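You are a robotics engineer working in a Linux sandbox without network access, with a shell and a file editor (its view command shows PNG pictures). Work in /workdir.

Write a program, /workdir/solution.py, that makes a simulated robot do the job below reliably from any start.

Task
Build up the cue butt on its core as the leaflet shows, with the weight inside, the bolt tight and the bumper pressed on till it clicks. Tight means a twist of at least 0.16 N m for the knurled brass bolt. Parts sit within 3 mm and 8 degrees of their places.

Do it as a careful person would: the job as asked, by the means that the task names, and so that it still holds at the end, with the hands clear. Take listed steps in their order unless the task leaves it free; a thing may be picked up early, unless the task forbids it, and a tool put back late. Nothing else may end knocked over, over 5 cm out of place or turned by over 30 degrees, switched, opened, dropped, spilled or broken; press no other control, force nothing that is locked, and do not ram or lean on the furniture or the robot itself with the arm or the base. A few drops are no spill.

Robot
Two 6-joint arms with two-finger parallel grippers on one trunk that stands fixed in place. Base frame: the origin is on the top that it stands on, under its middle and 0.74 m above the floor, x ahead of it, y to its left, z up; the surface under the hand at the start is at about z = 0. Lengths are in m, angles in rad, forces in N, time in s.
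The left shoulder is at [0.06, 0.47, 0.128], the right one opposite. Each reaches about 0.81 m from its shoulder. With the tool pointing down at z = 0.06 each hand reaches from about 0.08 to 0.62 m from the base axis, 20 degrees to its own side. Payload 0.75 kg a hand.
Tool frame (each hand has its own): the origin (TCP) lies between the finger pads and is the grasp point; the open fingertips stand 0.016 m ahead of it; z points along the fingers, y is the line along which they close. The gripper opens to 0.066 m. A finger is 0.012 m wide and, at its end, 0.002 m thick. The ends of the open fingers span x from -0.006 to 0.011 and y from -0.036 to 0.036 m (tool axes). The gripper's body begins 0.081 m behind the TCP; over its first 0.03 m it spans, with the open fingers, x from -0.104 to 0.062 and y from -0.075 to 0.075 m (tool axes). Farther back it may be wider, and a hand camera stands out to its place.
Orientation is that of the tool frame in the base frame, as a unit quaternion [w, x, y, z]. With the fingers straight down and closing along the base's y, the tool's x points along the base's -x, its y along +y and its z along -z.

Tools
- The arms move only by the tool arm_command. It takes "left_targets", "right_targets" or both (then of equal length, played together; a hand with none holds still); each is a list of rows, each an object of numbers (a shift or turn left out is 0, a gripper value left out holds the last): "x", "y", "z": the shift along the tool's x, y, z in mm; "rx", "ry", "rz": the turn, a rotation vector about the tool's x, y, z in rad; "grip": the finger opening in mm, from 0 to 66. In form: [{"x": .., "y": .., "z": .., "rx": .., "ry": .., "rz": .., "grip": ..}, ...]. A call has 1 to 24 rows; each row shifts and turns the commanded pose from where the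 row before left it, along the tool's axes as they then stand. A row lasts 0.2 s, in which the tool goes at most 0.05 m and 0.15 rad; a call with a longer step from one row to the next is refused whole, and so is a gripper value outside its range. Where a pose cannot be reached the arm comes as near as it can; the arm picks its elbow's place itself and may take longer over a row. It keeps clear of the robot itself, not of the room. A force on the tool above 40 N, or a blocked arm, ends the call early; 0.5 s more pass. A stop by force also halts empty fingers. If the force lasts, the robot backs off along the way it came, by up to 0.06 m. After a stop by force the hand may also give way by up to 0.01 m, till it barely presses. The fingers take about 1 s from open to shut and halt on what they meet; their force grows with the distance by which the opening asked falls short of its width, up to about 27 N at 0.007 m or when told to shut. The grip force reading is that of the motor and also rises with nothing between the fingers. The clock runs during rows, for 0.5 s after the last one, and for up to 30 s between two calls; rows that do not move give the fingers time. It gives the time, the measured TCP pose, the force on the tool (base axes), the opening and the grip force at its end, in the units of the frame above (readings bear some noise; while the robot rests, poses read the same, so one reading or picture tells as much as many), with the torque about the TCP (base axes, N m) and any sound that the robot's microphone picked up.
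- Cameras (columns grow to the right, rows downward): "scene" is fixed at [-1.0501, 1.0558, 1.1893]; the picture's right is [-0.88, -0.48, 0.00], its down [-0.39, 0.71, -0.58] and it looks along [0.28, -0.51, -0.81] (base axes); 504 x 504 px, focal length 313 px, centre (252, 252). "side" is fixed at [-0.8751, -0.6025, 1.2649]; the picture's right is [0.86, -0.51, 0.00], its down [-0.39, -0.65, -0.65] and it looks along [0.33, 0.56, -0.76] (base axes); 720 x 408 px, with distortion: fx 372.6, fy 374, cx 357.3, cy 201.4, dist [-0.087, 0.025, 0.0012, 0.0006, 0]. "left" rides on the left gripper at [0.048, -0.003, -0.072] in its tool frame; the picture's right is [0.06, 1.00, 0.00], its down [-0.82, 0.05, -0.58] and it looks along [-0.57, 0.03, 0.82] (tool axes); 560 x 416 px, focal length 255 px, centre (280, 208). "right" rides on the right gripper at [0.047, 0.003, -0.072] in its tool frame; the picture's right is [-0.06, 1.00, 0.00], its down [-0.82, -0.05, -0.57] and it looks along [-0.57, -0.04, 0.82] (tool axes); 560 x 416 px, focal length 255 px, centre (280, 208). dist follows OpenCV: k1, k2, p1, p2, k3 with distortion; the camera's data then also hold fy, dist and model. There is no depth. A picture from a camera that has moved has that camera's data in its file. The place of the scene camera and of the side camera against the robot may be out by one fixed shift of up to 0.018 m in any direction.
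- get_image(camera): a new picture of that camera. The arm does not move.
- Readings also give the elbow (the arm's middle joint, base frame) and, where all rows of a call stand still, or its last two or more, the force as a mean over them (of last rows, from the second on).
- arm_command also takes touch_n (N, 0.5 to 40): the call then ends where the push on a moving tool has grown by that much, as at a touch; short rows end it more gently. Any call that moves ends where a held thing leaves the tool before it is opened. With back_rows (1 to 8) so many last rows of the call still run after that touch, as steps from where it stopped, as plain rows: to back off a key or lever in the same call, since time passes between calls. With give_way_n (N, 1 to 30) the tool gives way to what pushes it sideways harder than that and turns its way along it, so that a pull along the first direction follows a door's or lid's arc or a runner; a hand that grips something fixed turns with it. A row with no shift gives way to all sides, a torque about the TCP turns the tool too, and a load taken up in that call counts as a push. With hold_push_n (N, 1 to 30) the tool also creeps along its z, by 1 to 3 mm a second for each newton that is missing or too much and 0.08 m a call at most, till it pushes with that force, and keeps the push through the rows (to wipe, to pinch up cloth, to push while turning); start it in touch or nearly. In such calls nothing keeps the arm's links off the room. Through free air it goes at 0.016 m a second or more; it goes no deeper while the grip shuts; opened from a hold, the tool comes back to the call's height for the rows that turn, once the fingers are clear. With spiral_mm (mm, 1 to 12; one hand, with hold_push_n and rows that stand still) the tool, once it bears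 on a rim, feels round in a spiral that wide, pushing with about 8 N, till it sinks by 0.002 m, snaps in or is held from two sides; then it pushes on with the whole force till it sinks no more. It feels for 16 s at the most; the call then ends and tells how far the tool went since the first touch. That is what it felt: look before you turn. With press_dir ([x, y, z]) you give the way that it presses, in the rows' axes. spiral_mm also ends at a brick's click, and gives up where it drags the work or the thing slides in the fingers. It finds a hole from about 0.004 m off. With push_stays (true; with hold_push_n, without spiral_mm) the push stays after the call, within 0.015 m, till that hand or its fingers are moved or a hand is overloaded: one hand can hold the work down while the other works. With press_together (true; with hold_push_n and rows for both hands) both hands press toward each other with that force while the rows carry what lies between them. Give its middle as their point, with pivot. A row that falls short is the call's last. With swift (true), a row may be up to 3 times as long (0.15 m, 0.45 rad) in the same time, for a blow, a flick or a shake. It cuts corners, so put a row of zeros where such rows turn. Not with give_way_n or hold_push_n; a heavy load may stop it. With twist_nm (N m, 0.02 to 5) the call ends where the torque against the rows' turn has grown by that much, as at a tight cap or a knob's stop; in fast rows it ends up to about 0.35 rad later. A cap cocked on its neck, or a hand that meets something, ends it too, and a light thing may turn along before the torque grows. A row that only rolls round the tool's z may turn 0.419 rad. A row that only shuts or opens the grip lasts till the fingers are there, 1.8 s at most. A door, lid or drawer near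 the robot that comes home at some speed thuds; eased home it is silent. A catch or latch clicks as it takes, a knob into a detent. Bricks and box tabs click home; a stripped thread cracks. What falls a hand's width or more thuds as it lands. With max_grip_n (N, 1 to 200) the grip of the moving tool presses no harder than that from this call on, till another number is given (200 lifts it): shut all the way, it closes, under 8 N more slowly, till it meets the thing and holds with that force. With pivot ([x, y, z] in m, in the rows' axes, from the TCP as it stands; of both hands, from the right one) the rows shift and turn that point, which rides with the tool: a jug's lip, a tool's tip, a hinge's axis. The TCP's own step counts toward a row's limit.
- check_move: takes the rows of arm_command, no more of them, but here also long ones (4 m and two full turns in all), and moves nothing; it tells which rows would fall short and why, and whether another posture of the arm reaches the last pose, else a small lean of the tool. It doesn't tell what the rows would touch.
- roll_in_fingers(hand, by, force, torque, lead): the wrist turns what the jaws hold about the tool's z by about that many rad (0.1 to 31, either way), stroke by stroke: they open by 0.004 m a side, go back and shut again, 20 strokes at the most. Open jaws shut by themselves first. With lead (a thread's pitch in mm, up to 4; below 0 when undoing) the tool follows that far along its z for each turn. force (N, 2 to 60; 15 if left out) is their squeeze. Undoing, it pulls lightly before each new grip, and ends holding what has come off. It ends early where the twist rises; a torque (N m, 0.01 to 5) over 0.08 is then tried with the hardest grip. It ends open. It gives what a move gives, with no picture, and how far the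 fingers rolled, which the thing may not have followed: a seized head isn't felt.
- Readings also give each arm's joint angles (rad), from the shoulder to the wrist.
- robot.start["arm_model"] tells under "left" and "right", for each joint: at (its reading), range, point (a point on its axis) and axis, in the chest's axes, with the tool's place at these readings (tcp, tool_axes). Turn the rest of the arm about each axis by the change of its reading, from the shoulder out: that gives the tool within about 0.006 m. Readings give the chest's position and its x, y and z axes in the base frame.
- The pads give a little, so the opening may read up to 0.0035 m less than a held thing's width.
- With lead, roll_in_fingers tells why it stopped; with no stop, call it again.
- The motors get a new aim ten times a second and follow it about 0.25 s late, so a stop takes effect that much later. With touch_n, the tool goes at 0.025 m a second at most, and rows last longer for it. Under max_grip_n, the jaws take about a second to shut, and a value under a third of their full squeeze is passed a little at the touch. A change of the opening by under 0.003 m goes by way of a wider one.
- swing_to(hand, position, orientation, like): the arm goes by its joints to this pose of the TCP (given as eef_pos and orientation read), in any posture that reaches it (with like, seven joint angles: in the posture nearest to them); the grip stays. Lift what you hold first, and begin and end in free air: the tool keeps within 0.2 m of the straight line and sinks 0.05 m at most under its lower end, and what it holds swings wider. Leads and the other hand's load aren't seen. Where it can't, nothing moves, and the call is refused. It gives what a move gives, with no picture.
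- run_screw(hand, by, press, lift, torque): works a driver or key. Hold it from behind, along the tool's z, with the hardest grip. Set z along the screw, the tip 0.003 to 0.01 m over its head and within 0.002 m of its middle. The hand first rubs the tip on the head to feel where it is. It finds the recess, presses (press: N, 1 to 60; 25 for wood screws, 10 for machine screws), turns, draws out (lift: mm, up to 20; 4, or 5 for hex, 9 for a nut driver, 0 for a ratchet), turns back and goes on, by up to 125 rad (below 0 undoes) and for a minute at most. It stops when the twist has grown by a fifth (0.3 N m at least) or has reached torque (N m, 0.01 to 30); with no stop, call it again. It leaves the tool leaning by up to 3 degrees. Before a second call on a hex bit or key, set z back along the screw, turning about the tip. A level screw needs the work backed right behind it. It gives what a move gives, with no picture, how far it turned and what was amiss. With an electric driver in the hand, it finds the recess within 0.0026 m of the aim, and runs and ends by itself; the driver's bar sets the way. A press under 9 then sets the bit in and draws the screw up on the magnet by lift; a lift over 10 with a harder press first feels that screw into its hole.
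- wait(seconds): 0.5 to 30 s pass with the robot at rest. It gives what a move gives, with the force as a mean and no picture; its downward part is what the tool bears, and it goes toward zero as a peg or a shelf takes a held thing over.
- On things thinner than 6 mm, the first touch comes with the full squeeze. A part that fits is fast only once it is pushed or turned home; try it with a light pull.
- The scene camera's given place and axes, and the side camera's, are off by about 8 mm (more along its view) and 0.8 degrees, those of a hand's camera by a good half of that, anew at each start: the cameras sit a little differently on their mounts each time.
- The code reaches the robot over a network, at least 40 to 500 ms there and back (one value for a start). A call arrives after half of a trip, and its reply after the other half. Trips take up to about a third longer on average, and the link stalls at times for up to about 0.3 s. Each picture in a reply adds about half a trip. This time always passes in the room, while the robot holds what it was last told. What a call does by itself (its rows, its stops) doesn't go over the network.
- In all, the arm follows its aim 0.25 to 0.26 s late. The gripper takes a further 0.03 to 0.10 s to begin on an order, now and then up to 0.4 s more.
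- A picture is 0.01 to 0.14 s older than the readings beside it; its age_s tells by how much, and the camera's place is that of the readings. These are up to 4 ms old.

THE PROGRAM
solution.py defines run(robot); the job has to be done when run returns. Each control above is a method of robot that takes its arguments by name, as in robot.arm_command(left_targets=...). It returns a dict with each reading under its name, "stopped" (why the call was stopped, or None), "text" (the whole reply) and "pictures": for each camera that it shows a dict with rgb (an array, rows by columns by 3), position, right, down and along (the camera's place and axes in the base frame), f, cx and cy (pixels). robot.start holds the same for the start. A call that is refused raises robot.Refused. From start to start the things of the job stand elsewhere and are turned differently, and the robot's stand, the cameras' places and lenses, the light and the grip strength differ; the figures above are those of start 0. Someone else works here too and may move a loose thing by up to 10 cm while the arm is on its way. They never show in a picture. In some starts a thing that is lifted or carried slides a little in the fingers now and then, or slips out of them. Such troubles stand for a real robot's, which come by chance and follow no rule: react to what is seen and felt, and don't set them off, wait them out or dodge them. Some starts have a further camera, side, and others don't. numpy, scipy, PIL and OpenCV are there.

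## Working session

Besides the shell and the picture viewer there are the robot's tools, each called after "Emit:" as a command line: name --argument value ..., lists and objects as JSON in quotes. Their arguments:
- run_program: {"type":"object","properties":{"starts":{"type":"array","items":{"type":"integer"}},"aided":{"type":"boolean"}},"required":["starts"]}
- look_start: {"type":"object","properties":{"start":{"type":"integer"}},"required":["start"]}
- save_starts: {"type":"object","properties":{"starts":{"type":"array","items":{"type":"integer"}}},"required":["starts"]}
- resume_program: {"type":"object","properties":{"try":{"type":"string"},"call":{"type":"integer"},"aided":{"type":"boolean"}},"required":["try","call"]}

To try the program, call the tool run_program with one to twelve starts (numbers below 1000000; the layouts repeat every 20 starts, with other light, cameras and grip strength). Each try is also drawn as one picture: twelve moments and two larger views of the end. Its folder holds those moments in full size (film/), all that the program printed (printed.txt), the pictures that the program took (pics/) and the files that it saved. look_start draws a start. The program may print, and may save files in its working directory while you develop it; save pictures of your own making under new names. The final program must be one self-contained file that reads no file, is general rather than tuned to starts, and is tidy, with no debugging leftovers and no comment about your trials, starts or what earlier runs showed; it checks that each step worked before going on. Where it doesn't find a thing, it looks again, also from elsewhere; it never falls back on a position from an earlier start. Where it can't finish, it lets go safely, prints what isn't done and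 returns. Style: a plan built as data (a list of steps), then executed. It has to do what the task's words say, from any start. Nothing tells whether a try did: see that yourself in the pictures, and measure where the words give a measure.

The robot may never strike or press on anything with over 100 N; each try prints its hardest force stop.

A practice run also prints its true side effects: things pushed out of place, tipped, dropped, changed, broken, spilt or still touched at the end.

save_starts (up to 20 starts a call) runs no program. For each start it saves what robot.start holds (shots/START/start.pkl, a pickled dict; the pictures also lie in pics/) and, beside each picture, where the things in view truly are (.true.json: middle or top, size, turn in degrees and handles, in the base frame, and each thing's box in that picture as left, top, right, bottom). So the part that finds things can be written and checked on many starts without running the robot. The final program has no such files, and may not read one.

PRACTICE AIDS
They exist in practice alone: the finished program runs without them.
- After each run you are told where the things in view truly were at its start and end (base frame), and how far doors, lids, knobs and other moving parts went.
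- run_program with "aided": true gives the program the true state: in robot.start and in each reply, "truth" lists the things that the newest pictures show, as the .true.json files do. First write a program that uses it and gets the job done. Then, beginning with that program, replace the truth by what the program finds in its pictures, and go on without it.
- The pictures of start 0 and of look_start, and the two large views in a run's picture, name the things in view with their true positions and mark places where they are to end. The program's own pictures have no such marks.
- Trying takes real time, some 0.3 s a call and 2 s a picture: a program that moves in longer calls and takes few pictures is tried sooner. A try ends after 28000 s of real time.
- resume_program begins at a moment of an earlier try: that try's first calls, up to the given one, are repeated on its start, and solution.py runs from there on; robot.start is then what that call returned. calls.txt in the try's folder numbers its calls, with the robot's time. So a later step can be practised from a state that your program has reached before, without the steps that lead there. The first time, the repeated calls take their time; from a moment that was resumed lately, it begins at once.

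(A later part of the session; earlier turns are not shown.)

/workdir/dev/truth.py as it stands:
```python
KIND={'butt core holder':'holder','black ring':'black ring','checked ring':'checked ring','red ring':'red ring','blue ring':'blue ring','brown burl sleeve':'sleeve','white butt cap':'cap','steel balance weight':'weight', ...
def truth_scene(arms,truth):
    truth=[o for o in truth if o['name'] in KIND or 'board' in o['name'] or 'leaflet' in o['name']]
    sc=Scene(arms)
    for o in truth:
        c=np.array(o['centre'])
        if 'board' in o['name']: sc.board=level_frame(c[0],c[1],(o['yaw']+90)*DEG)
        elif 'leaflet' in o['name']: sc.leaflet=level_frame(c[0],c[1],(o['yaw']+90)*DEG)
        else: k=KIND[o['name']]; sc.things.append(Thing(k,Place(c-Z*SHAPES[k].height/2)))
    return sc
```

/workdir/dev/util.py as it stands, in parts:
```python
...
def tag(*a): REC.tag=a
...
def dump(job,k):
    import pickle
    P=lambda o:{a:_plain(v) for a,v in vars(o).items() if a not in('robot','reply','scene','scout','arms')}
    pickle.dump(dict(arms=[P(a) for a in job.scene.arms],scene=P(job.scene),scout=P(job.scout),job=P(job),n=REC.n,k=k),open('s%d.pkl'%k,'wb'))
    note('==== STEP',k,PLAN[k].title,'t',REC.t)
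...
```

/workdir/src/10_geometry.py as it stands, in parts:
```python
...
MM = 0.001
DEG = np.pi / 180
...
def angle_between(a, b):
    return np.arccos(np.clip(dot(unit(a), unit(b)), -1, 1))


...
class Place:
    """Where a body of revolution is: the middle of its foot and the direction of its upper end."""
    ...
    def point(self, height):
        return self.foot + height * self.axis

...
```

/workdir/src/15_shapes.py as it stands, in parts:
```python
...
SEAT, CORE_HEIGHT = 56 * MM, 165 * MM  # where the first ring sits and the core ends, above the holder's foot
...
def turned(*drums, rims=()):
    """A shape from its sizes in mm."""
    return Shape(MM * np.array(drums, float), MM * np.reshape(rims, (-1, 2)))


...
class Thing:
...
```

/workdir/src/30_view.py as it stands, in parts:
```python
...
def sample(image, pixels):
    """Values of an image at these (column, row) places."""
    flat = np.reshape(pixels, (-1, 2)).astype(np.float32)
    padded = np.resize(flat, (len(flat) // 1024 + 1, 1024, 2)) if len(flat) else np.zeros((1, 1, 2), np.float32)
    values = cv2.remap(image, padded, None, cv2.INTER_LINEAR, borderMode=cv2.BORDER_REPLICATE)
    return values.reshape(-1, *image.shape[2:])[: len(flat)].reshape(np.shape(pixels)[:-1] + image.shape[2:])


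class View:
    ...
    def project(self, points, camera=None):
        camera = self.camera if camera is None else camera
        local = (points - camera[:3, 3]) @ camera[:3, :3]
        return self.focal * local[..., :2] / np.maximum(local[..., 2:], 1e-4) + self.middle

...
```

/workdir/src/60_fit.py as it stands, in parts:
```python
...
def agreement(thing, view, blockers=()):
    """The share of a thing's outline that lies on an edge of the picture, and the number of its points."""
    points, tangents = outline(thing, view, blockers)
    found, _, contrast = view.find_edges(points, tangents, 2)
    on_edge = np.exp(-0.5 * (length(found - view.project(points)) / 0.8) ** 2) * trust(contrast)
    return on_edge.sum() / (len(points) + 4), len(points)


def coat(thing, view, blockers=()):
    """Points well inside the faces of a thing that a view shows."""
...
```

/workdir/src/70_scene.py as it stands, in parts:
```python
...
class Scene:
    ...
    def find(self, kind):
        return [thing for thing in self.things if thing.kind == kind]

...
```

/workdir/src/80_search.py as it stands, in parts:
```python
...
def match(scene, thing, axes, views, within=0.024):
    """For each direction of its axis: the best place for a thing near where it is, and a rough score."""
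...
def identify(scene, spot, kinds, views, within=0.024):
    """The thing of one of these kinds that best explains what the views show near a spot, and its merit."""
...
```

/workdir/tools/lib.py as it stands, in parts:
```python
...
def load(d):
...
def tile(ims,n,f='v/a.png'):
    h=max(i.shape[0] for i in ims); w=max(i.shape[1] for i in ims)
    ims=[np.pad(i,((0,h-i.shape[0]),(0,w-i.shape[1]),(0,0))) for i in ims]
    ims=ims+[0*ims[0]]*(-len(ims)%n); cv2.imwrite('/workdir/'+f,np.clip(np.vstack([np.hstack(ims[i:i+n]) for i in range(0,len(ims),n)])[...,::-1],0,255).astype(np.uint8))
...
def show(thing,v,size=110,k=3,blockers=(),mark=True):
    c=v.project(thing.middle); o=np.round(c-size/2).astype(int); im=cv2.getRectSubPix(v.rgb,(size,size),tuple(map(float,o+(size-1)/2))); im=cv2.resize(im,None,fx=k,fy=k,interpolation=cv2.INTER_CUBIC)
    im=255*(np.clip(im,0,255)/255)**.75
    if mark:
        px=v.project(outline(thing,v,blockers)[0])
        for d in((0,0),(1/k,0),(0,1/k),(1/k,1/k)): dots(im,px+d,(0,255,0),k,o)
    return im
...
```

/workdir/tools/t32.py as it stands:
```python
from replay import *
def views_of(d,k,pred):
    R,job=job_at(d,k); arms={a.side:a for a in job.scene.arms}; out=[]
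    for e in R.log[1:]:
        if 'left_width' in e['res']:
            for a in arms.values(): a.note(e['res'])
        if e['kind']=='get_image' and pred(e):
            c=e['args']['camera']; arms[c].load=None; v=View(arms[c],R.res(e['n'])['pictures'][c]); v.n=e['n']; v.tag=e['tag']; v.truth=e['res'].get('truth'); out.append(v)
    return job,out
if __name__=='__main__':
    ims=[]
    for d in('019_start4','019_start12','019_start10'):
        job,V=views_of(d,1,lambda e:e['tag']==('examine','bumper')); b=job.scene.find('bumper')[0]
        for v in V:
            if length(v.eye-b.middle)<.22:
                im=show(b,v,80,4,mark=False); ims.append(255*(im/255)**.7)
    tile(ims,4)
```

View /workdir/v/a.png

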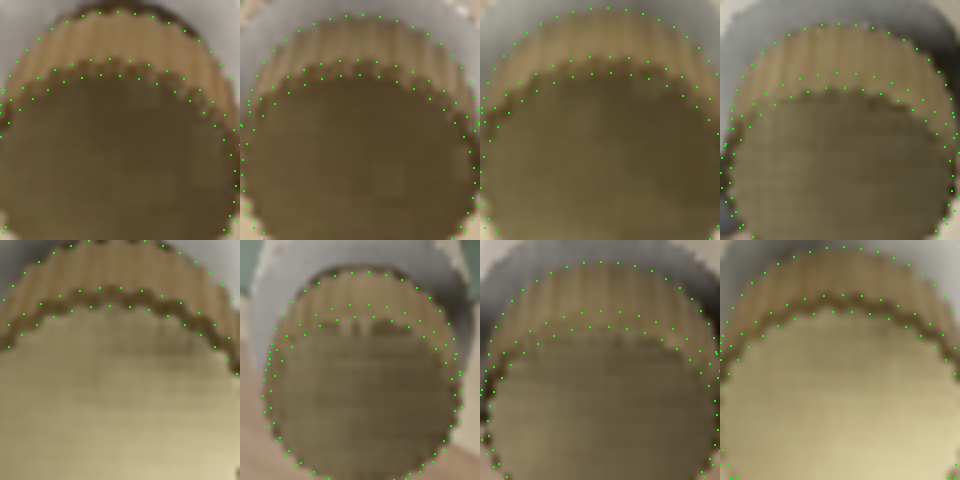

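```bash
cd /workdir; grep -H "scan weight" runs/020_*/notes.txt runs/019_*/notes.txt | cut -c6-170 | awk -F: '{c[$1]++; if(c[$1]<=2) print}'; grep -H "scan bolt\|scan bumper" runs/020_*/notes.txt | cut -c6-170 | awk -F: '{c[$1]++; if(c[$1]<=3) print}'; grep -H "SLID" -B1 runs/020_*/notes.txt runs/019_*/notes.txt | grep load | cut -c6-220
```

```text
020_start1/notes.txt:416 scan weight -2:0.42 -0:0.27 2:0.23 4:0.24 6:0.27 8:0.36 10:0.23 true[0 -1 -55]T0
020_start13/notes.txt:374 scan weight -2:0.50 -0:0.51 2:0.25 4:0.25 6:0.33 8:0.36 22:0.32 true[0 0 -55]T0
020_start14/notes.txt:625 scan weight -2:0.46 -0:0.41 2:0.19 4:0.30 6:0.28 14:0.23 8:0.22 true[0 0 -55]T180
020_start15/notes.txt:383 scan weight -2:0.38 -0:0.52 2:0.26 4:0.24 6:0.34 8:0.34 12:0.27 true[0 1 -55]T0
020_start16/notes.txt:389 scan weight -2:0.43 -0:0.35 2:0.27 4:0.34 6:0.29 8:0.34 10:0.28 true[0 0 -55]T0
020_start17/notes.txt:370 scan weight -2:0.43 -0:0.36 2:0.30 4:0.43 6:0.40 8:0.35 18:0.33 true[0 0 -55]T0
020_start18/notes.txt:484 scan weight -2:0.49 -0:0.33 2:0.21 4:0.22 6:0.21 16:0.34 22:0.33 true[0 0 -55]T0
020_start19/notes.txt:372 scan weight -2:0.53 -0:0.42 2:0.25 4:0.35 6:0.31 8:0.36 12:0.25 true[0 0 -55]T0
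020_start3/notes.txt:405 scan weight -2:0.22 0:0.30 2:0.44 4:0.18 6:0.14 14:0.23 9:0.22 true[106 -142 -180]T90
020_start4/notes.txt:390 scan weight -2:0.44 -0:0.30 2:0.26 4:0.33 6:0.23 16:0.41 18:0.39 true[0 0 -55]T0
020_start7/notes.txt:1168 scan weight -2:0.36 -0:0.31 2:0.18 4:0.13 6:0.18 8:0.35 14:0.19 true[0 0 -55]T0
019_start10/notes.txt:461 scan weight -2:0.46 -0:0.32 2:0.23 4:0.29 6:0.38 8:0.33 32:0.26 true[0 0 -55]T0
019_start12/notes.txt:468 scan weight -2:0.47 -0:0.48 2:0.17 4:0.27 6:0.27 8:0.32 32:0.23 true[0 0 -55]T0
020_start1/notes.txt:441 scan bolt -2:0.71 -1:0.68 1:0.58 3:0.36 5:0.24 true[0 0 -4]T0 hy-98
020_start1/notes.txt:682 scan bumper -2:0.66 -1:0.66 2:0.42 4:0.40 6:0.25 8:0.23 10:0.16 true[0 0 2]T0
020_start14/notes.txt:661 scan bolt -2:0.74 -0:0.75 1:0.66 3:0.38 5:0.29 true[0 0 -4]T0 hy-90
020_start16/notes.txt:417 scan bolt -2:0.56 -1:0.56 1:0.24 4:0.33 6:0.27 true[0 0 -4]T0 hy-90
020_start17/notes.txt:396 scan bolt -2:0.60 -0:0.54 1:0.46 4:0.39 5:0.29 true[0 0 -4]T0 hy-90
020_start17/notes.txt:630 scan bumper -2:0.67 -1:0.66 1:0.44 4:0.29 6:0.21 10:0.18 8:0.15 true[0 0 2]T0
020_start18/notes.txt:717 scan bolt -2:0.62 -0:0.68 1:0.58 4:0.41 6:0.25 true[0 0 -4]T0 hy-90
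020_start3/notes.txt:433 scan bolt -2:0.72 -0:0.70 1:0.47 4:0.26 6:0.21 true[0 0 -4]T0 hy178
020_start3/notes.txt:660 scan bumper -2:0.65 -0:0.65 1:0.63 4:0.28 5:0.29 7:0.15 14:0.15 true[0 0 1]T0
020_start4/notes.txt:432 scan bolt -2:0.55 -0:0.66 1:0.66 4:0.32 6:0.30 true[0 0 -4]T0 hy-90
020_start4/notes.txt:771 scan bumper -2:0.69 -1:0.67 1:0.48 4:0.29 5:0.28 8:0.16 10:0.13 true[0 0 2]T0
020_start7/notes.txt:1195 scan bolt -2:0.65 -0:0.61 1:0.51 4:0.39 5:0.32 true[0 0 -4]T0 hy-90
020_start7/notes.txt:1541 scan bumper -2:0.63 -1:0.62 1:0.32 4:0.31 5:0.28 8:0.18 10:0.11 true[0 0 2]T0
020_start1/notes.txt-162 load [1.8 0.0 9.9] [0.1 -0.1 0.6] [0.4 0.1] (0.58 86) slid [-0.5 -0.1 1.7] [0.6 0.1] (0.71 86) 29.20 err[5 3 1]T1
020_start1/notes.txt-426 load [5.6 0.0 17.7] [0.1 -0.3 -1.3] [-11.3 0.2] (0.53 77) slid [0.5 -0.2 -2.3] [-10.6 0.1] (0.65 77) 22.30 err[2 3 -2]T2
020_start1/notes.txt-660 load [2.1 0.0 12.6] [0.2 -0.1 -0.6] [19.6 0.6] (0.65 77) slid [0.9 -0.1 -1.8] [19.6 1.1] (0.81 75) 29.20 err[5 3 -1]T18
020_start13/notes.txt-280 load [4.2 -0.0 11.2] [-0.2 -0.0 0.5] [-10.0 -0.7] (0.63 68) slid [-0.7 -0.0 1.4] [-9.8 -0.8] (0.73 65) 29.10 err[-2 -2 2]T1
020_start13/notes.txt-294 load [0.6 -0.0 10.3] [0.1 0.0 0.5] [0.1 -0.1] (0.64 84) slid [-0.5 0.1 1.6] [0.3 -0.2] (0.75 84) 29.00 err[-2 -3 1]T0
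020_start13/notes.txt-354 load [-8.7 -0.0 18.5] [0.9 0.0 -0.8] [57.2 0.1] (0.59 57) slid [1.7 0.0 -2.3] [57.1 0.2] (0.70 56) 8.80 err[-0 -0 -1]T2
020_start14/notes.txt-131 load [3.9 -0.0 9.0] [0.0 0.1 -0.4] [-0.6 -0.4] (0.35 96) slid [0.3 0.1 -0.8] [-0.6 -0.6] (0.45 96) 28.90 err[6 -0 -1]T1
020_start14/notes.txt-157 load [2.4 0.0 10.0] [0.2 0.0 -0.6] [-1.0 -0.4] (0.53 66) slid [-0.5 0.1 1.0] [0.4 -0.1] (0.77 51) 29.40 err[5 -0 1]T1
020_start14/notes.txt-604 load [-6.7 -0.0 19.4] [0.9 -0.2 -0.2] [51.8 0.0] (0.52 34) slid [3.4 0.1 -4.6] [51.0 0.2] (0.68 33) 8.70 err[8 -2 -1]T90
020_start15/notes.txt-109 load [3.2 0.0 9.1] [0.1 0.1 0.4] [0.4 0.5] (0.49 60) slid [-0.5 0.0 1.5] [0.5 0.4] (0.75 59) 29.40 err[3 -1 1]T0
020_start15/notes.txt-177 load [1.3 -0.0 12.8] [-0.0 0.1 1.2] [9.0 1.3] (0.39 108) slid [-0.3 0.1 1.8] [9.0 1.3] (0.51 105) 30.20 err[2 -1 1]T1
020_start15/notes.txt-265 load [1.7 -0.0 10.9] [-0.3 -0.1 0.7] [18.1 0.2] (0.74 48) slid [-0.9 -0.1 1.7] [18.4 0.5] (0.90 48) 30.00 err[4 0 1]T4
020_start15/notes.txt-281 load [2.9 0.0 9.8] [0.1 0.2 0.5] [-0.5 0.6] (0.50 97) slid [-0.5 0.2 1.6] [0.2 1.6] (0.65 97) 29.30 err[2 -1 2]T0
020_start16/notes.txt-117 load [2.3 0.0 10.0] [0.8 -0.1 0.7] [-0.0 -0.2] (0.44 62) slid [0.5 -0.1 1.4] [0.1 -0.4] (0.57 58) 29.10 err[-1 1 2]T1
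020_start16/notes.txt-158 load [3.2 -0.0 10.1] [0.7 -0.1 1.2] [0.1 -0.2] (0.39 89) slid [-0.0 -0.1 2.6] [0.4 -0.4] (0.60 89) 29.20 err[-0 2 2]T2
020_start17/notes.txt-177 load [2.7 0.0 12.6] [-0.0 0.2 1.5] [-0.3 -0.1] (0.52 105) slid [-0.7 0.2 2.5] [-0.6 -0.2] (0.67 104) 29.70 err[-0 1 1]T1
020_start17/notes.txt-292 load [1.8 -0.0 11.9] [-0.1 -0.0 0.6] [0.0 0.0] (0.28 93) slid [-1.0 0.1 2.2] [0.8 -0.0] (0.52 93) 29.90 err[-1 -1 1]T0
020_start17/notes.txt-333 load [1.7 -0.0 7.9] [0.6 -0.1 -0.9] [3.0 -0.2] (0.68 84) slid [1.1 -0.1 -1.7] [3.2 -0.2] (0.78 84) 29.50 err[-2 -1 -0]T2
020_start17/notes.txt-383 load [1.7 0.0 17.5] [1.3 -0.1 0.9] [4.1 0.9] (0.55 68) slid [0.4 -0.2 1.7] [9.2 0.6] (0.69 68) 22.60 err[-1 -0 -0]T0
020_start18/notes.txt-213 load [2.0 0.0 9.9] [-0.1 0.0 0.4] [-0.9 -0.5] (0.64 61) slid [-0.8 0.1 1.5] [-0.7 -0.8] (0.81 53) 29.60 err[-2 -1 -0]T2
020_start18/notes.txt-329 load [2.0 0.0 10.5] [-0.5 0.1 1.1] [-8.7 0.3] (0.67 48) slid [-1.2 0.1 2.4] [-8.4 0.2] (0.80 49) 30.20 err[-1 -0 0]T1
020_start19/notes.txt-101 load [2.7 -0.0 9.1] [-0.1 0.1 0.8] [-0.3 -0.2] (0.63 63) slid [-0.9 0.2 2.1] [-0.0 -0.3] (0.79 56) 29.80 err[-2 -0 0]T0
020_start19/notes.txt-322 load [4.5 0.0 9.0] [0.4 -0.2 -1.3] [-0.3 -0.5] (0.66 98) slid [0.9 -0.1 -2.2] [0.2 -0.4] (0.77 99) 30.00 err[-3 -1 0]T0
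020_start3/notes.txt-178 load [2.3 0.0 12.4] [0.5 -0.1 -0.7] [18.6 -0.1] (0.47 87) slid [1.1 -0.1 -2.5] [17.1 -0.4] (0.64 89) 29.00 err[1 -0 -1]T1
020_start3/notes.txt-356 load [1.5 -0.0 10.0] [0.7 -0.1 -0.7] [19.4 0.4] (0.66 82) slid [1.2 -0.1 -1.5] [19.8 0.2] (0.77 82) 29.40 err[1 0 -1]T1
020_start3/notes.txt-390 load [-4.7 0.0 19.1] [-0.7 -0.1 0.0] [30.8 -0.3] (0.51 18) slid [1.9 -0.4 0.9] [22.9 1.1] (0.64 19) 8.60 err[2 1 -1]T1
020_start3/notes.txt-398 load [-2.8 -0.4 20.0] [-0.2 0.0 -0.0] [23.7 0.8] (0.54 19) slid [1.5 -0.2 -0.6] [21.1 0.5] (0.68 20) 8.60 err[4 0 -2]T8
020_start4/notes.txt-402 load [2.4 -0.0 17.1] [0.2 -0.3 -1.0] [-0.5 -0.3] (0.53 73) slid [0.8 -0.2 -2.1] [-0.4 -0.2] (0.67 73) 22.70 err[4 -0 -2]T1
020_start7/notes.txt-474 load [1.1 0.0 9.5] [-0.0 0.0 0.3] [0.5 0.3] (0.52 88) slid [-0.3 0.1 0.8] [0.6 0.3] (0.63 88) 29.00 err[0 -1 1]T1
020_start7/notes.txt-552 load [-0.9 -0.0 14.2] [-0.8 -0.0 0.2] [21.7 -0.6] (0.34 66) slid [-0.4 0.0 0.9] [20.1 -0.6] (0.54 70) 29.70 err[3 -2 1]T1
020_start7/notes.txt-556 load [-1.4 0.0 15.1] [-0.7 -0.2 0.3] [21.5 -0.2] (0.42 64) slid [-1.4 -0.2 1.0] [21.4 0.2] (0.54 67) 29.70 err[2 -1 0]T1
020_start7/notes.txt-571 load [-2.8 -0.1 16.0] [0.2 0.0 0.2] [22.6 0.1] (0.50 63) slid [-0.8 0.1 -0.7] [25.8 0.0] (0.67 64) 29.60 err[2 -1 -1]T3
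020_start7/notes.txt-598 load [2.0 -0.0 7.7] [0.1 0.2 0.2] [1.0 0.4] (0.49 89) slid [-0.4 0.2 1.0] [1.4 0.4] (0.61 90) 29.60 err[-1 -1 -0]T0
020_start7/notes.txt-675 load [2.9 -0.0 11.0] [-0.3 -0.0 0.2] [-0.3 0.1] (0.43 92) slid [-1.4 0.0 2.3] [0.8 0.3] (0.64 91) 30.00 err[1 -1 2]T1
020_start7/notes.txt-1381 load [2.7 -0.0 8.8] [0.2 0.0 -0.7] [-19.5 -0.1] (0.38 78) slid [3.1 -0.1 -2.2] [16.1 -0.8] (0.55 77) 28.90 err[3 -3 0]T7
020_start7/notes.txt-1429 load [5.7 -0.1 6.7] [0.1 0.1 -1.0] [17.2 -0.7] (0.47 74) slid [0.7 0.0 -2.1] [17.3 -0.8] (0.62 73) 28.80 err[2 1 2]T14
020_start7/notes.txt-1470 load [6.4 -0.0 4.6] [-0.0 0.2 0.1] [17.2 -1.6] (0.53 75) slid [-2.2 0.1 2.9] [8.2 -0.1] (0.71 79) 28.80 err[-0 -0 3]T9
020_start8/notes.txt-287 load [2.8 -0.0 9.7] [-0.6 0.1 0.2] [0.4 0.2] (0.64 95) slid [-1.1 0.1 1.0] [0.9 0.7] (0.76 96) 30.10 err[4 -0 1]T1
020_start8/notes.txt-339 load [1.3 -0.0 10.1] [0.3 0.0 -0.0] [0.1 -0.5] (0.42 95) slid [-0.3 0.1 1.0] [1.0 -0.9] (0.55 97) 29.90 err[4 -0 0]T1
020_start8/notes.txt-362 load [-4.8 0.0 11.0] [0.3 -0.1 -0.6] [38.1 -0.1] (0.41 68) slid [0.0 -0.1 -1.0] [38.8 0.0] (0.54 86) 29.30 err[5 1 3]T90
020_start8/notes.txt-392 load [5.2 -0.0 13.5] [-0.4 0.0 1.0] [-10.1 -0.2] (0.47 100) slid [-0.9 -0.0 2.4] [-10.0 0.1] (0.59 101) 29.50 err[5 -0 1]T1
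020_start8/notes.txt-422 load [2.4 -0.0 9.4] [-1.0 -0.3 0.9] [21.1 -1.3] (0.50 86) slid [-2.7 -0.1 2.7] [36.8 -2.4] (0.60 86) 29.40 err[8 0 1]T0
020_start8/notes.txt-458 load [2.3 0.0 11.4] [-0.3 0.1 1.1] [20.2 0.6] (0.64 89) slid [-1.1 0.0 2.5] [20.3 0.4] (0.83 88) 29.80 err[7 -1 2]T0
020_start8/notes.txt-564 load [1.1 -0.0 20.1] [0.2 0.2 0.4] [-1.9 0.2] (0.48 34) slid [-0.3 0.1 -0.2] [-0.2 -0.1] (0.68 35) 8.80 err[4 -1 -0]T0
020_start8/notes.txt-579 load [0.8 0.1 19.9] [0.4 -0.1 0.2] [-2.1 -0.5] (0.52 24) slid [0.4 -0.3 0.6] [-2.8 -0.9] (0.63 25) 8.80 err[4 -0 0]T1
020_start8/notes.txt-581 load [1.2 -0.2 20.4] [-1.9 0.2 -1.0] [-1.9 -0.3] (0.37 23) slid [0.4 -0.1 -3.6] [-5.5 -0.6] (0.59 28) 8.80 err[3 -2 -3]T1
020_start8/notes.txt-605 load [1.6 -0.2 16.9] [0.0 -0.1 0.1] [-6.0 -0.7] (0.20 25) slid [1.0 0.2 -7.7] [-14.9 -0.6] (0.60 54) 8.90 err[3 -1 -6]T10
019_start10/notes.txt-87 load [2.2 0.0 10.0] [-0.4 -0.2 -0.2] [0.9 -0.1] (0.40 92) slid [-1.0 -0.0 0.5] [0.1 0.2] (0.69 92) 30.10 err[4 3 2]T0
019_start10/notes.txt-165 load [2.6 -0.0 11.8] [-0.4 -0.2 -0.3] [0.7 0.1] (0.42 90) slid [-0.8 -0.2 0.4] [0.8 0.8] (0.53 91) 29.40 err[5 4 0]T0
019_start10/notes.txt-301 load [7.9 -0.0 13.1] [-1.0 -0.3 0.5] [-1.8 0.1] (0.32 100) slid [-2.8 0.0 1.3] [-10.2 0.6] (0.74 98) 30.20 err[5 7 1]T0
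019_start10/notes.txt-344 load [6.8 -0.3 11.3] [-0.8 0.1 1.6] [-10.0 0.5] (0.71 99) slid [-1.5 0.3 2.9] [-9.9 0.4] (0.81 98) 30.20 err[8 6 3]T0
019_start10/notes.txt-364 load [2.7 0.0 8.4] [-0.6 -0.2 0.1] [-1.0 0.3] (0.50 89) slid [-1.2 -0.2 0.9] [-0.6 0.4] (0.62 89) 29.40 err[4 3 1]T1
019_start10/notes.txt-419 load [7.0 -0.0 8.3] [-0.8 0.0 2.1] [-18.5 -0.4] (0.59 92) slid [-1.6 0.0 3.6] [-18.9 -0.4] (0.77 92) 29.30 err[2 3 2]T1
019_start10/notes.txt-730 load [5.1 -0.0 6.3] [-0.7 -0.0 0.7] [-17.7 0.2] (0.49 82) slid [-1.8 -0.0 3.9] [-19.7 0.1] (0.62 85) 29.70 err[2 3 1]T1
019_start10/notes.txt-745 load [4.6 -0.0 7.3] [-0.7 -0.0 1.5] [-19.0 0.2] (0.44 84) slid [-1.4 -0.0 3.0] [-19.8 0.1] (0.62 84) 29.70 err[3 3 0]T1
019_start12/notes.txt-193 load [2.2 0.0 9.4] [0.3 0.2 -0.1] [2.7 0.9] (0.37 69) slid [-0.7 0.2 1.9] [4.0 0.8] (0.77 56) 29.80 err[-5 2 2]T2
019_start12/notes.txt-245 load [2.4 0.0 10.1] [-0.1 0.1 0.4] [0.4 0.3] (0.64 92) slid [-0.6 0.1 1.3] [0.5 0.2] (0.77 93) 29.70 err[-4 2 2]T1
019_start12/notes.txt-251 load [1.8 0.1 11.4] [0.2 0.2 0.0] [2.7 0.2] (0.54 64) slid [-0.1 0.2 0.7] [3.1 0.1] (0.69 64) 29.70 err[-4 2 0]T1
019_start12/notes.txt-268 load [1.8 0.0 15.3] [-0.3 0.1 1.4] [0.1 -0.1] (0.60 104) slid [-1.0 0.1 2.6] [-0.1 -0.2] (0.72 103) 29.20 err[-4 3 1]T1
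019_start14/notes.txt-108 load [2.8 0.0 10.9] [0.8 0.0 0.1] [-2.8 -0.5] (0.51 96) slid [0.0 0.0 2.3] [1.5 -0.7] (0.65 70) 30.10 err[6 -1 2]T1
019_start4/notes.txt-150 load [2.3 0.0 11.3] [-0.9 0.2 -0.2] [0.9 0.1] (0.59 91) slid [-1.3 0.2 0.3] [-0.6 0.1] (0.81 90) 30.00 err[-1 3 0]T1
019_start4/notes.txt-168 load [1.0 0.2 11.6] [0.1 0.1 0.1] [1.1 0.7] (0.58 65) slid [-0.7 0.1 1.7] [2.2 0.3] (0.70 64) 30.00 err[-0 3 0]T1
019_start4/notes.txt-220 load [3.9 -0.0 9.8] [-0.4 0.1 0.2] [0.2 0.1] (0.39 91) slid [-0.7 0.1 0.9] [-0.2 0.3] (0.59 91) 29.80 err[-1 2 1]T1
019_start4/notes.txt-241 load [3.2 0.1 10.7] [0.1 0.1 -0.3] [5.0 0.2] (0.45 92) slid [-0.7 0.1 1.4] [6.8 1.1] (0.57 93) 29.80 err[-0 1 -0]T3
019_start4/notes.txt-261 load [5.5 0.0 15.1] [-1.3 -0.0 0.2] [-9.8 0.1] (0.68 110) slid [-1.7 -0.0 0.7] [-10.0 0.3] (0.79 109) 29.30 err[-0 2 0]T1
019_start4/notes.txt-349 load [3.0 -0.0 10.4] [-0.5 -0.0 0.3] [0.6 -0.3] (0.54 92) slid [-1.1 -0.1 1.3] [0.7 -0.4] (0.70 91) 29.30 err[2 0 2]T0
019_start4/notes.txt-381 load [1.2 -0.0 9.6] [-1.1 0.1 0.4] [-0.0 0.1] (0.63 89) slid [-1.8 0.1 1.6] [-0.8 0.1] (0.80 90) 29.80 err[0 2 1]T2
```

```bash
cd /workdir; python - <<'E'
import pickle,glob
for d in sorted(glob.glob('runs/020_*')):
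    log=pickle.load(open(d+'/log.pkl','rb'))
    h=[(e['n'],e['tag'],e['res']['heard']) for e in log[1:] if e['res'].get('heard')]
    print(d[5:],[(n,t and t[1],str(x)[:28]) for n,t,x in h][:8])
E
```

```text
020_start1 [(678, 'bumper', 'snap')]
020_start13 []
020_start14 []
020_start15 []
020_start16 []
020_start17 [(626, 'bumper', 'snap')]
020_start18 []
020_start19 []
020_start3 [(402, 'weight', 'thud'), (656, 'bumper', 'snap')]
020_start4 [(765, 'bumper', 'snap')]
020_start7 [(1535, 'bumper', 'snap')]
020_start8 [(377, 'sleeve', 'thud'), (378, 'sleeve', 'thud, thud')]
```

```bash
cd /workdir; python - <<'E'
import re,glob
for f in sorted(glob.glob('runs/020_*/notes.txt')):
    k=None;i=0;out=[]
    for l in open(f):
        if ' pick ' in l: k=' '.join(l.split()[2:4]); i=0
        m=re.match(r'(\d+) hover (\[.*?\]) \((\S+) (\d+)\) (\S+) (.*)',l)
        if m:
            i+=1
            if float(m[5])<.3: out.append('%s#%d %s a%s/%s m%s %s'%(k.replace(' left','').replace(' right',''),i,m[1],m[3],m[4],m[5],m[6]))
    if out: print(f[9:-10],' | '.join(out[:9]))
E
grep -h "examined" runs/020_*/notes.txt | python -c "
import sys,re
T={};F={}
for l in sys.stdin:
    m=re.match(r'\d+ examined .*?\] (.*?) (-?\d\.\d\d) (\S+) ?(err\[(.*)\]T(\d+))?',l)
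    if not m: continue
    ok=m[5] and max(abs(int(x)) for x in m[5].split())<12
    (T if ok else F).setdefault(m[1],[]).append(float(m[2]))
for k in T: print('true',k,len(T[k]),sorted(T[k])[:14])
for k in F: print('false',k,len(F[k]),sorted(F[k])[::-1][:16])
"
```

```text
start14 weight#2 359 a0.29/82 m0.13 err[5 -3 -1]T90 | weight#2 377 a0.32/72 m0.25 err[5 -3 0]T90
start15 cap#1 309 a0.06/78 m-0.54 err[-16 90 8]T0
start18 bolt#2 489 a0.36/126 m0.23 err[-0 1 -1]T90 | bolt#2 510 a0.35/126 m0.23 err[-1 0 -0]T90
start7 bumper#1 1494 a0.00/82 m-0.22 err[27 92 -3]T0
true sleeve 12 [0.42, 0.45, 0.48, 0.49, 0.62, 0.63, 0.65, 0.67, 0.68, 0.68, 0.72, 0.72]
true bumper 16 [0.25, 0.41, 0.46, 0.5, 0.54, 0.6, 0.6, 0.61, 0.61, 0.62, 0.63, 0.69, 0.69, 0.7]
true cap 13 [0.51, 0.59, 0.64, 0.71, 0.75, 0.76, 0.8, 0.81, 0.81, 0.82, 0.82, 0.83, 0.84]
true weight 20 [0.24, 0.26, 0.27, 0.29, 0.31, 0.39, 0.42, 0.45, 0.48, 0.48, 0.48, 0.53, 0.56, 0.57]
true bolt 22 [0.29, 0.29, 0.3, 0.34, 0.34, 0.36, 0.43, 0.44, 0.44, 0.44, 0.47, 0.47, 0.47, 0.53]
false weight 169 [0.49, 0.46, 0.37, 0.37, 0.36, 0.36, 0.35, 0.34, 0.34, 0.33, 0.33, 0.33, 0.33, 0.33, 0.32, 0.31]
false bumper 44 [0.7, 0.44, 0.43, 0.42, 0.42, 0.41, 0.41, 0.41, 0.4, 0.4, 0.4, 0.39, 0.39, 0.39, 0.39, 0.38]
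false bolt 318 [0.5, 0.42, 0.41, 0.4, 0.4, 0.38, 0.38, 0.38, 0.37, 0.36, 0.36, 0.35, 0.35, 0.34, 0.34, 0.34]
false sleeve 6 [0.46, 0.25, 0.24, 0.23, 0.17, 0.11]
false cap 1 [0.24]
```

```bash
cd /workdir/tools; cat > t53.py <<'E'
from t32 import *
import re
rows=[];ims=[]
for d in sorted(glob.glob('/workdir/runs/020_*')):
    d=os.path.basename(d); L=[]
    for l in open(f'/workdir/runs/{d}/notes.txt'):
        m=re.match(r'(\d+) examined .*? \[(.*?)\] (.*?) (-?\d\.\d\d) (\S+) ?(err\[(.*)\]T(\d+))?',l)
        if m and m[3] in('weight','bolt','bumper'):
            ok=bool(m[7] and max(abs(int(x)) for x in m[7].split())<12)
            if ok or float(m[4])>=.33: L.append((int(m[1]),np.array(m[2].split(),float)*MM,m[3],float(m[4]),ok))
    if not L: continue
    ns={n for n,*_ in L}
    job,V=views_of(d,1,lambda e:e['tag'] and e['tag'][0]=='examine' and any(0<=n-e['n']<=8 for n in ns))
    for n,p,k,w,ok in L:
        vs=[v for v in V if 0<=n-v.n<=8][-2:]
        if not vs: continue
        job.scene.things=job.scene.find('holder')
        t,w2=identify(job.scene,p,[k],vs,.012)
        f=[]
        for v in vs:
            tones=v.tones(sample(v.rgb,v.project(coat(t,v))))
            f.append((agreement(t,v),np.r_[np.median(tones,0),np.median(np.abs(np.diff(tones[:,0])))] if len(tones)>5 else np.zeros(4)))
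        rows.append((d,n,k,ok,w,w2,t.middle,t.place.tilt,f,[show(t,v,60,2,mark=False) for v in vs]))
pickle.dump(rows,open('/workdir/v/ex.pkl','wb'))
E
time python t53.py | tail -3; cat > t54.py <<'E'
from lib import *
rows=pickle.load(open('/workdir/v/ex.pkl','rb'))
for k in('weight','bolt','bumper'):
    T=np.array([x[1] for r in rows if r[2]==k and r[3] for x in r[8]]); print(k,len(T),np.percentile(T,[2,15,50,85,98],axis=0).T.round(2).tolist())
sel=[r for r in rows if r[3] and r[4]<.4]; fs=sorted([r for r in rows if not r[3]],key=lambda r:-r[4])[:24]
for r in sel: print(r[0][9:],r[2],r[4],'%.2f'%r[5],'T%d'%(r[7]/DEG),*['a%.2f/%d %s'%(*a,t.round(2)) for a,t in r[8]])
print([(r[0][9:],r[2],r[4],tuple((r[6]/MM).round().astype(int).tolist())) for r in fs])
tile([i for r in sel[:16] for i in r[9]]+[r[9][0] for r in fs],8)
E
python t54.py
```

```text
weight 40 [[-0.96, -0.77, -0.53, -0.23, -0.03], [-0.05, -0.04, 0.0, 0.08, 0.17], [-0.14, -0.11, -0.03, 0.04, 0.16], [0.03, 0.04, 0.07, 0.12, 0.18]]
bolt 44 [[-0.97, -0.83, -0.47, 0.1, 0.4], [-0.06, -0.02, 0.05, 0.11, 0.14], [-0.06, 0.05, 0.17, 0.24, 0.3], [0.02, 0.03, 0.05, 0.1, 0.19]]
bumper 32 [[-2.05, -1.73, -1.46, -1.25, -1.09], [-0.08, -0.08, -0.06, -0.05, -0.03], [-0.21, -0.19, -0.18, -0.15, -0.13], [0.03, 0.04, 0.07, 0.1, 0.12]]
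13 bumper 0.25 0.28 T19 a0.26/91 [-1.18 -0.07 -0.19  0.07] a0.32/77 [-1.33 -0.05 -0.17  0.09]
14 bolt 0.36 0.60 T0 a0.68/76 [-0.86  0.14  0.2   0.09] a0.74/71 [-0.95  0.1   0.25  0.09]
18 bolt 0.34 0.34 T97 a0.35/86 [-0.53  0.1   0.17  0.04] a0.36/88 [-0.67  0.11  0.15  0.06]
18 weight 0.29 0.18 T0 a0.31/36 [-0.88  0.19  0.21  0.07] a0.45/38 [-0.87  0.08  0.03  0.04]
18 weight 0.31 0.32 T0 a0.61/38 [-0.14 -0.05 -0.16  0.08] a0.21/40 [-0.93  0.09  0.04  0.1 ]
18 bolt 0.34 0.34 T88 a0.45/90 [-1.07  0.14  0.3   0.11] a0.43/87 [-0.46  0.05  0.09  0.2 ]
18 weight 0.27 0.27 T18 a0.18/41 [-0.76  0.13  0.06  0.04] a0.60/29 [-0.18 -0.05 -0.13  0.1 ]
18 weight 0.24 0.23 T0 a0.60/38 [-0.29 -0.04 -0.12  0.07] a0.14/38 [-1.06  0.17  0.14  0.09]
18 bolt 0.3 0.30 T88 a0.44/91 [-0.95  0.14  0.29  0.12] a0.37/97 [-0.84  0.11  0.22  0.07]
18 bolt 0.29 0.29 T94 a0.30/84 [-0.64  0.09  0.17  0.04] a0.34/89 [-0.7   0.12  0.13  0.07]
7 weight 0.39 0.42 T0 a0.51/38 [-0.33  0.03 -0.03  0.04] a0.43/38 [-0.54  0.11  0.09  0.05]
7 weight 0.26 0.32 T18 a0.43/46 [-0.29 -0.03 -0.11  0.04] a0.14/30 [-0.25  0.08  0.01  0.03]
8 bolt 0.29 0.29 T0 a0.29/72 [-0.83  0.09  0.26  0.04] a0.49/65 [ 0.39 -0.06 -0.06  0.01]
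[('4', 'bumper', 0.7, (65, 139, 11)), ('15', 'bolt', 0.5, (-54, 110, 18)), ('19', 'weight', 0.49, (133, 203, 11)), ('18', 'weight', 0.46, (257, 218, 24)), ('8', 'bumper', 0.44, (348, 153, 21)), ('19', 'bumper', 0.43, (-89, 422, 9)), ('13', 'bolt', 0.42, (334, 211, 14)), ('19', 'bumper', 0.42, (-97, -419, 11)), ('19', 'bumper', 0.42, (-95, 421, 11)), ('15', 'bolt', 0.41, (272, -199, 24)), ('19', 'bumper', 0.41, (-97, 422, 10)), ('19', 'bumper', 0.41, (-84, -419, 11)), ('7', 'bumper', 0.41, (-96, 419, 15)), ('15', 'bolt', 0.4, (245, 233, 22)), ('18', 'bolt', 0.4, (394, -99, 20)), ('19', 'bumper', 0.4, (-75, 422, 9)), ('7', 'bumper', 0.4, (-100, 421, 10)), ('7', 'bumper', 0.4, (-97, 420, 15)), ('19', 'bumper', 0.39, (-96, 423, 7)), ('19', 'bumper', 0.39, (-94, 422, 10)), ('19', 'bumper', 0.39, (-97, 423, 8)), ('19', 'bumper', 0.39, (-69, 422, 9)), ('15', 'bolt', 0.38, (400, -102, 20)), ('18', 'bolt', 0.38, (262, 215, 31))]
real	2m54.594s
user	2m48.828s
sys	0m0.870s
```

View /workdir/v/a.png

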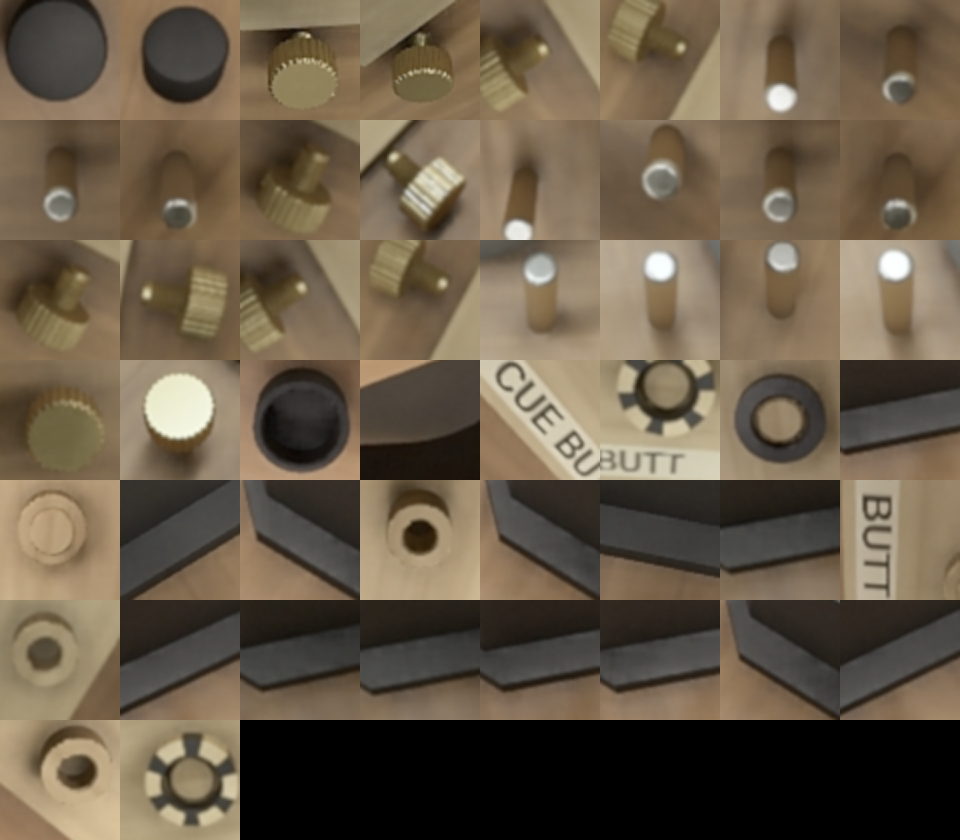

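```bash
cd /workdir; awk '$1>=388 && $1<=403' runs/020_start3/notes.txt | grep -v "SLID\|holder" | cut -c1-170; echo; awk '$1>=360 && $1<=379' runs/020_start8/notes.txt | grep -v "SLID\|holder"| cut -c1-170; echo; awk '$1>=562 && $1<=612' runs/020_start8/notes.txt | grep " in \| over \|BLOCK\|SETB\|lowered"| cut -c1-120; grep -h " in 1[07]" runs/020_*/notes.txt | python -c "
import sys,re,numpy as np
A=[]
for l in sys.stdin:
    m=re.match(r'\d+ in (\S+) \[(.*?)\] (\S+) true\[(.*)\]',l)
    if m:
        o=np.array(m[2].split(),float); t=np.array(m[4].split(),float); A.append([np.hypot(*o[:2]),o[2],float(m[3]),t[2]])
A=np.array(A); g=A[(A[:,1]<-3.5)]; print(len(A),len(g),np.percentile(g[:,0],[50,90,99,100]),np.percentile(g[:,2],[50,90,99,100]),np.sort(g[:,3])[-6:])"
```

```text
390 load [-4.7 0.0 19.1] [-0.7 -0.1 0.0] [30.8 -0.3] (0.51 18) slid [1.9 -0.4 0.9] [22.9 1.1] (0.64 19) 8.60 err[2 1 -1]T1
390 over [4.0 -1.8 4.1] 6.49 true[0 0 5]T1
395 load [-2.8 -0.4 20.0] [0.6 -0.2 0.0] [21.8 1.3] (0.68 19) slid [-0.3 -0.5 2.0] [21.8 0.9] (0.63 20) 8.60 err[5 -0 -1]T6
395 over [1.4 -0.3 5.1] 1.35 true[-2 1 7]T6
398 load [-2.8 -0.4 20.0] [-0.2 0.0 -0.0] [23.7 0.8] (0.54 19) slid [1.5 -0.2 -0.6] [21.1 0.5] (0.68 20) 8.60 err[4 0 -2]T8
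398 over [0.8 -0.5 5.7] 1.17 true[-2 1 7]T8
400 load [-1.3 -0.6 19.4] [0.4 0.1 0.2] [21.8 0.7] (0.63 16) slid [0.9 0.2 -0.1] [21.3 0.6] (0.67 13) 8.60 err[6 -1 -2]T12
400 in 10.00 [3.1 -1.8 -3.7] 0.35 true[-1 0 -1]T12
401 lowered 20.00 40.00 [5.0 -2.3 -10.7]

360 shut [0.2 -0.7 1.4] 29.30 18.40
362 load [-4.8 0.0 11.0] [0.3 -0.1 -0.6] [38.1 -0.1] (0.41 68) slid [0.0 -0.1 -1.0] [38.8 0.0] (0.54 86) 29.30 err[5 1 3]T90
365 load [-4.8 -0.1 10.1] [-1.1 -0.3 1.0] [38.9 0.7] (0.70 85) slid [-1.7 0.3 2.5] [38.4 -0.8] (0.69 73) 29.30 err[7 1 1]T5
367 load [-4.8 -0.1 10.1] [-1.1 0.1 1.5] [38.3 -0.3] (0.78 68) slid [-1.6 0.1 2.3] [38.6 -0.4] (0.76 86) 29.30 err[6 2 1]T5
367 top [-0.1 0.0 0.4] (0.63 44) (0.65 44) [-0.0 0.0 0.1] (0.64 61) (0.70 61) err[5 0 1]T0
372 load [-4.8 -0.1 10.1] [-0.9 0.0 1.7] [37.9 -0.1] (0.80 67) slid [-1.7 0.6 2.2] [38.8 -1.6] (0.70 88) 29.30 err[6 1 2]T5
372 over [-0.5 -0.2 4.8] 0.58 true[-2 -1 4]T5
374 load [-4.8 -0.1 10.1] [1.0 0.1 -0.9] [39.1 -0.3] (0.26 90) slid [3.2 -0.1 8.1] [30.5 0.2] (0.30 73) 29.30 err[6 1 3]T4
374 in 10.00 [-3.2 -2.9 1.5] 0.66 true[-5 -4 -1]T4
376 load [-4.8 -0.1 10.1] [-2.0 0.1 -0.3] [42.5 -0.2] (0.30 97) slid [-0.5 0.1 1.1] [47.7 -0.4] (0.30 112) 29.30 err[7 1 -0]T11
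376 in 17.00 [-2.4 -2.9 -3.7] 4.81 true[-6 -5 -3]T11
377 SETBACK slide part 4, a sleeve, onto the core Setback('the left arm stopped short (stopped in row 15 (left hand): the held thing left the tool; the commanded pose is 

564 SETBACK lower the weight into the core Setback('the top of the core was not made out')
577 over [0.3 0.3 4.5] 0.37 true[6 -1 5]T0
579 in 10.00 [1.0 1.5 -1.0] 3.55 true[6 -1 -1]T1
581 in 17.00 [1.2 1.5 -1.2] 5.71 true[6 -2 -1]T1
581 BLOCKED weight
587 SETBACK lower the weight into the core Setback('the top of the core was not made out')
601 over [-0.2 0.2 3.9] 0.47 true[5 5 4]T2
603 in 10.00 [0.6 2.5 -0.0] 3.53 true[4 6 -1]T3
605 in 17.00 [0.5 1.6 2.5] 11.17 true[2 2 -1]T10
605 BLOCKED weight
611 SETBACK lower the weight into the core Setback('the top of the core was not made out')
147 135 [0.53851648 1.14017543 3.12081769 3.76430604] [0.86   2.104  4.7114 5.59  ] [ 5.  7.  7.  7.  8. 12.]
```

```bash
cd /workdir/tools; cat > t55.py <<'E'
from t32 import *
A=[];B=[]
for d in('020_start1','020_start17','020_start4','020_start14','020_start16','020_start18','020_start7','020_start3'):
    job,V=views_of(d,11,lambda e:e['tag'] in(('core','weight'),('core','bolt')))
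    h=job.scene.holder
    for k,L in(('weight',A),('bolt',B)):
        vs=[v for v in V if v.tag[1]==k][-2:]; top=h.place.point(CORE_HEIGHT)
        v=min(vs,key=lambda v:angle_between(v.eye-top,Z))
        t=Thing('x',Place(top-Z*MM),turned((8,0,2))); L.append(show(t,v,60,2,mark=False)); print(d[9:],k,'%.0f'%(angle_between(v.eye-top,Z)/DEG),end=' | ')
tile(A+B,8)
E
python t55.py; grep -A14 "^def show" lib.py
```

```text
1 weight 23 | 1 bolt 28 | 17 weight 17 | 17 bolt 6 | 4 weight 24 | 4 bolt 16 | 14 weight 41 | 14 bolt 34 | 16 weight 22 | 16 bolt 19 | 18 weight 13 | 18 bolt 97 | 7 weight 15 | 7 bolt 22 | 3 weight 13 | 3 bolt 8 | def show(thing,v,size=110,k=3,blockers=(),mark=True):
    c=v.project(thing.middle); o=np.round(c-size/2).astype(int); im=cv2.getRectSubPix(v.rgb,(size,size),tuple(map(float,o+(size-1)/2))); im=cv2.resize(im,None,fx=k,fy=k,interpolation=cv2.INTER_CUBIC)
    im=255*(np.clip(im,0,255)/255)**.75
    if mark:
        px=v.project(outline(thing,v,blockers)[0])
        for d in((0,0),(1/k,0),(0,1/k),(1/k,1/k)): dots(im,px+d,(0,255,0),k,o)
    return im
def load_cal(s,run='006'):
    log,arms,views,truth=load(f'runs/{run}_start{s}'); *C,B=pickle.load(open(f'v/c{run}_{s}.pkl','rb'))
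    for a,c in zip(arms,C): a.offset,a.slack,a.mount=c
    for v in views: v.refresh()
    T=[o for l in truth.values() for o in l]; sc=truth_scene(arms,T); D=B@inverse(sc.board)
    calibrate_colours(arms,views,B); sc.things=[t.moved(D) for t in sc.things]; sc.furnish(B,D@sc.leaflet)
    for t,o in zip(sc.things,[o for o in T if o['name'] in KIND]): t.true_tilt=o['tilt']
    return arms,views,sc
```

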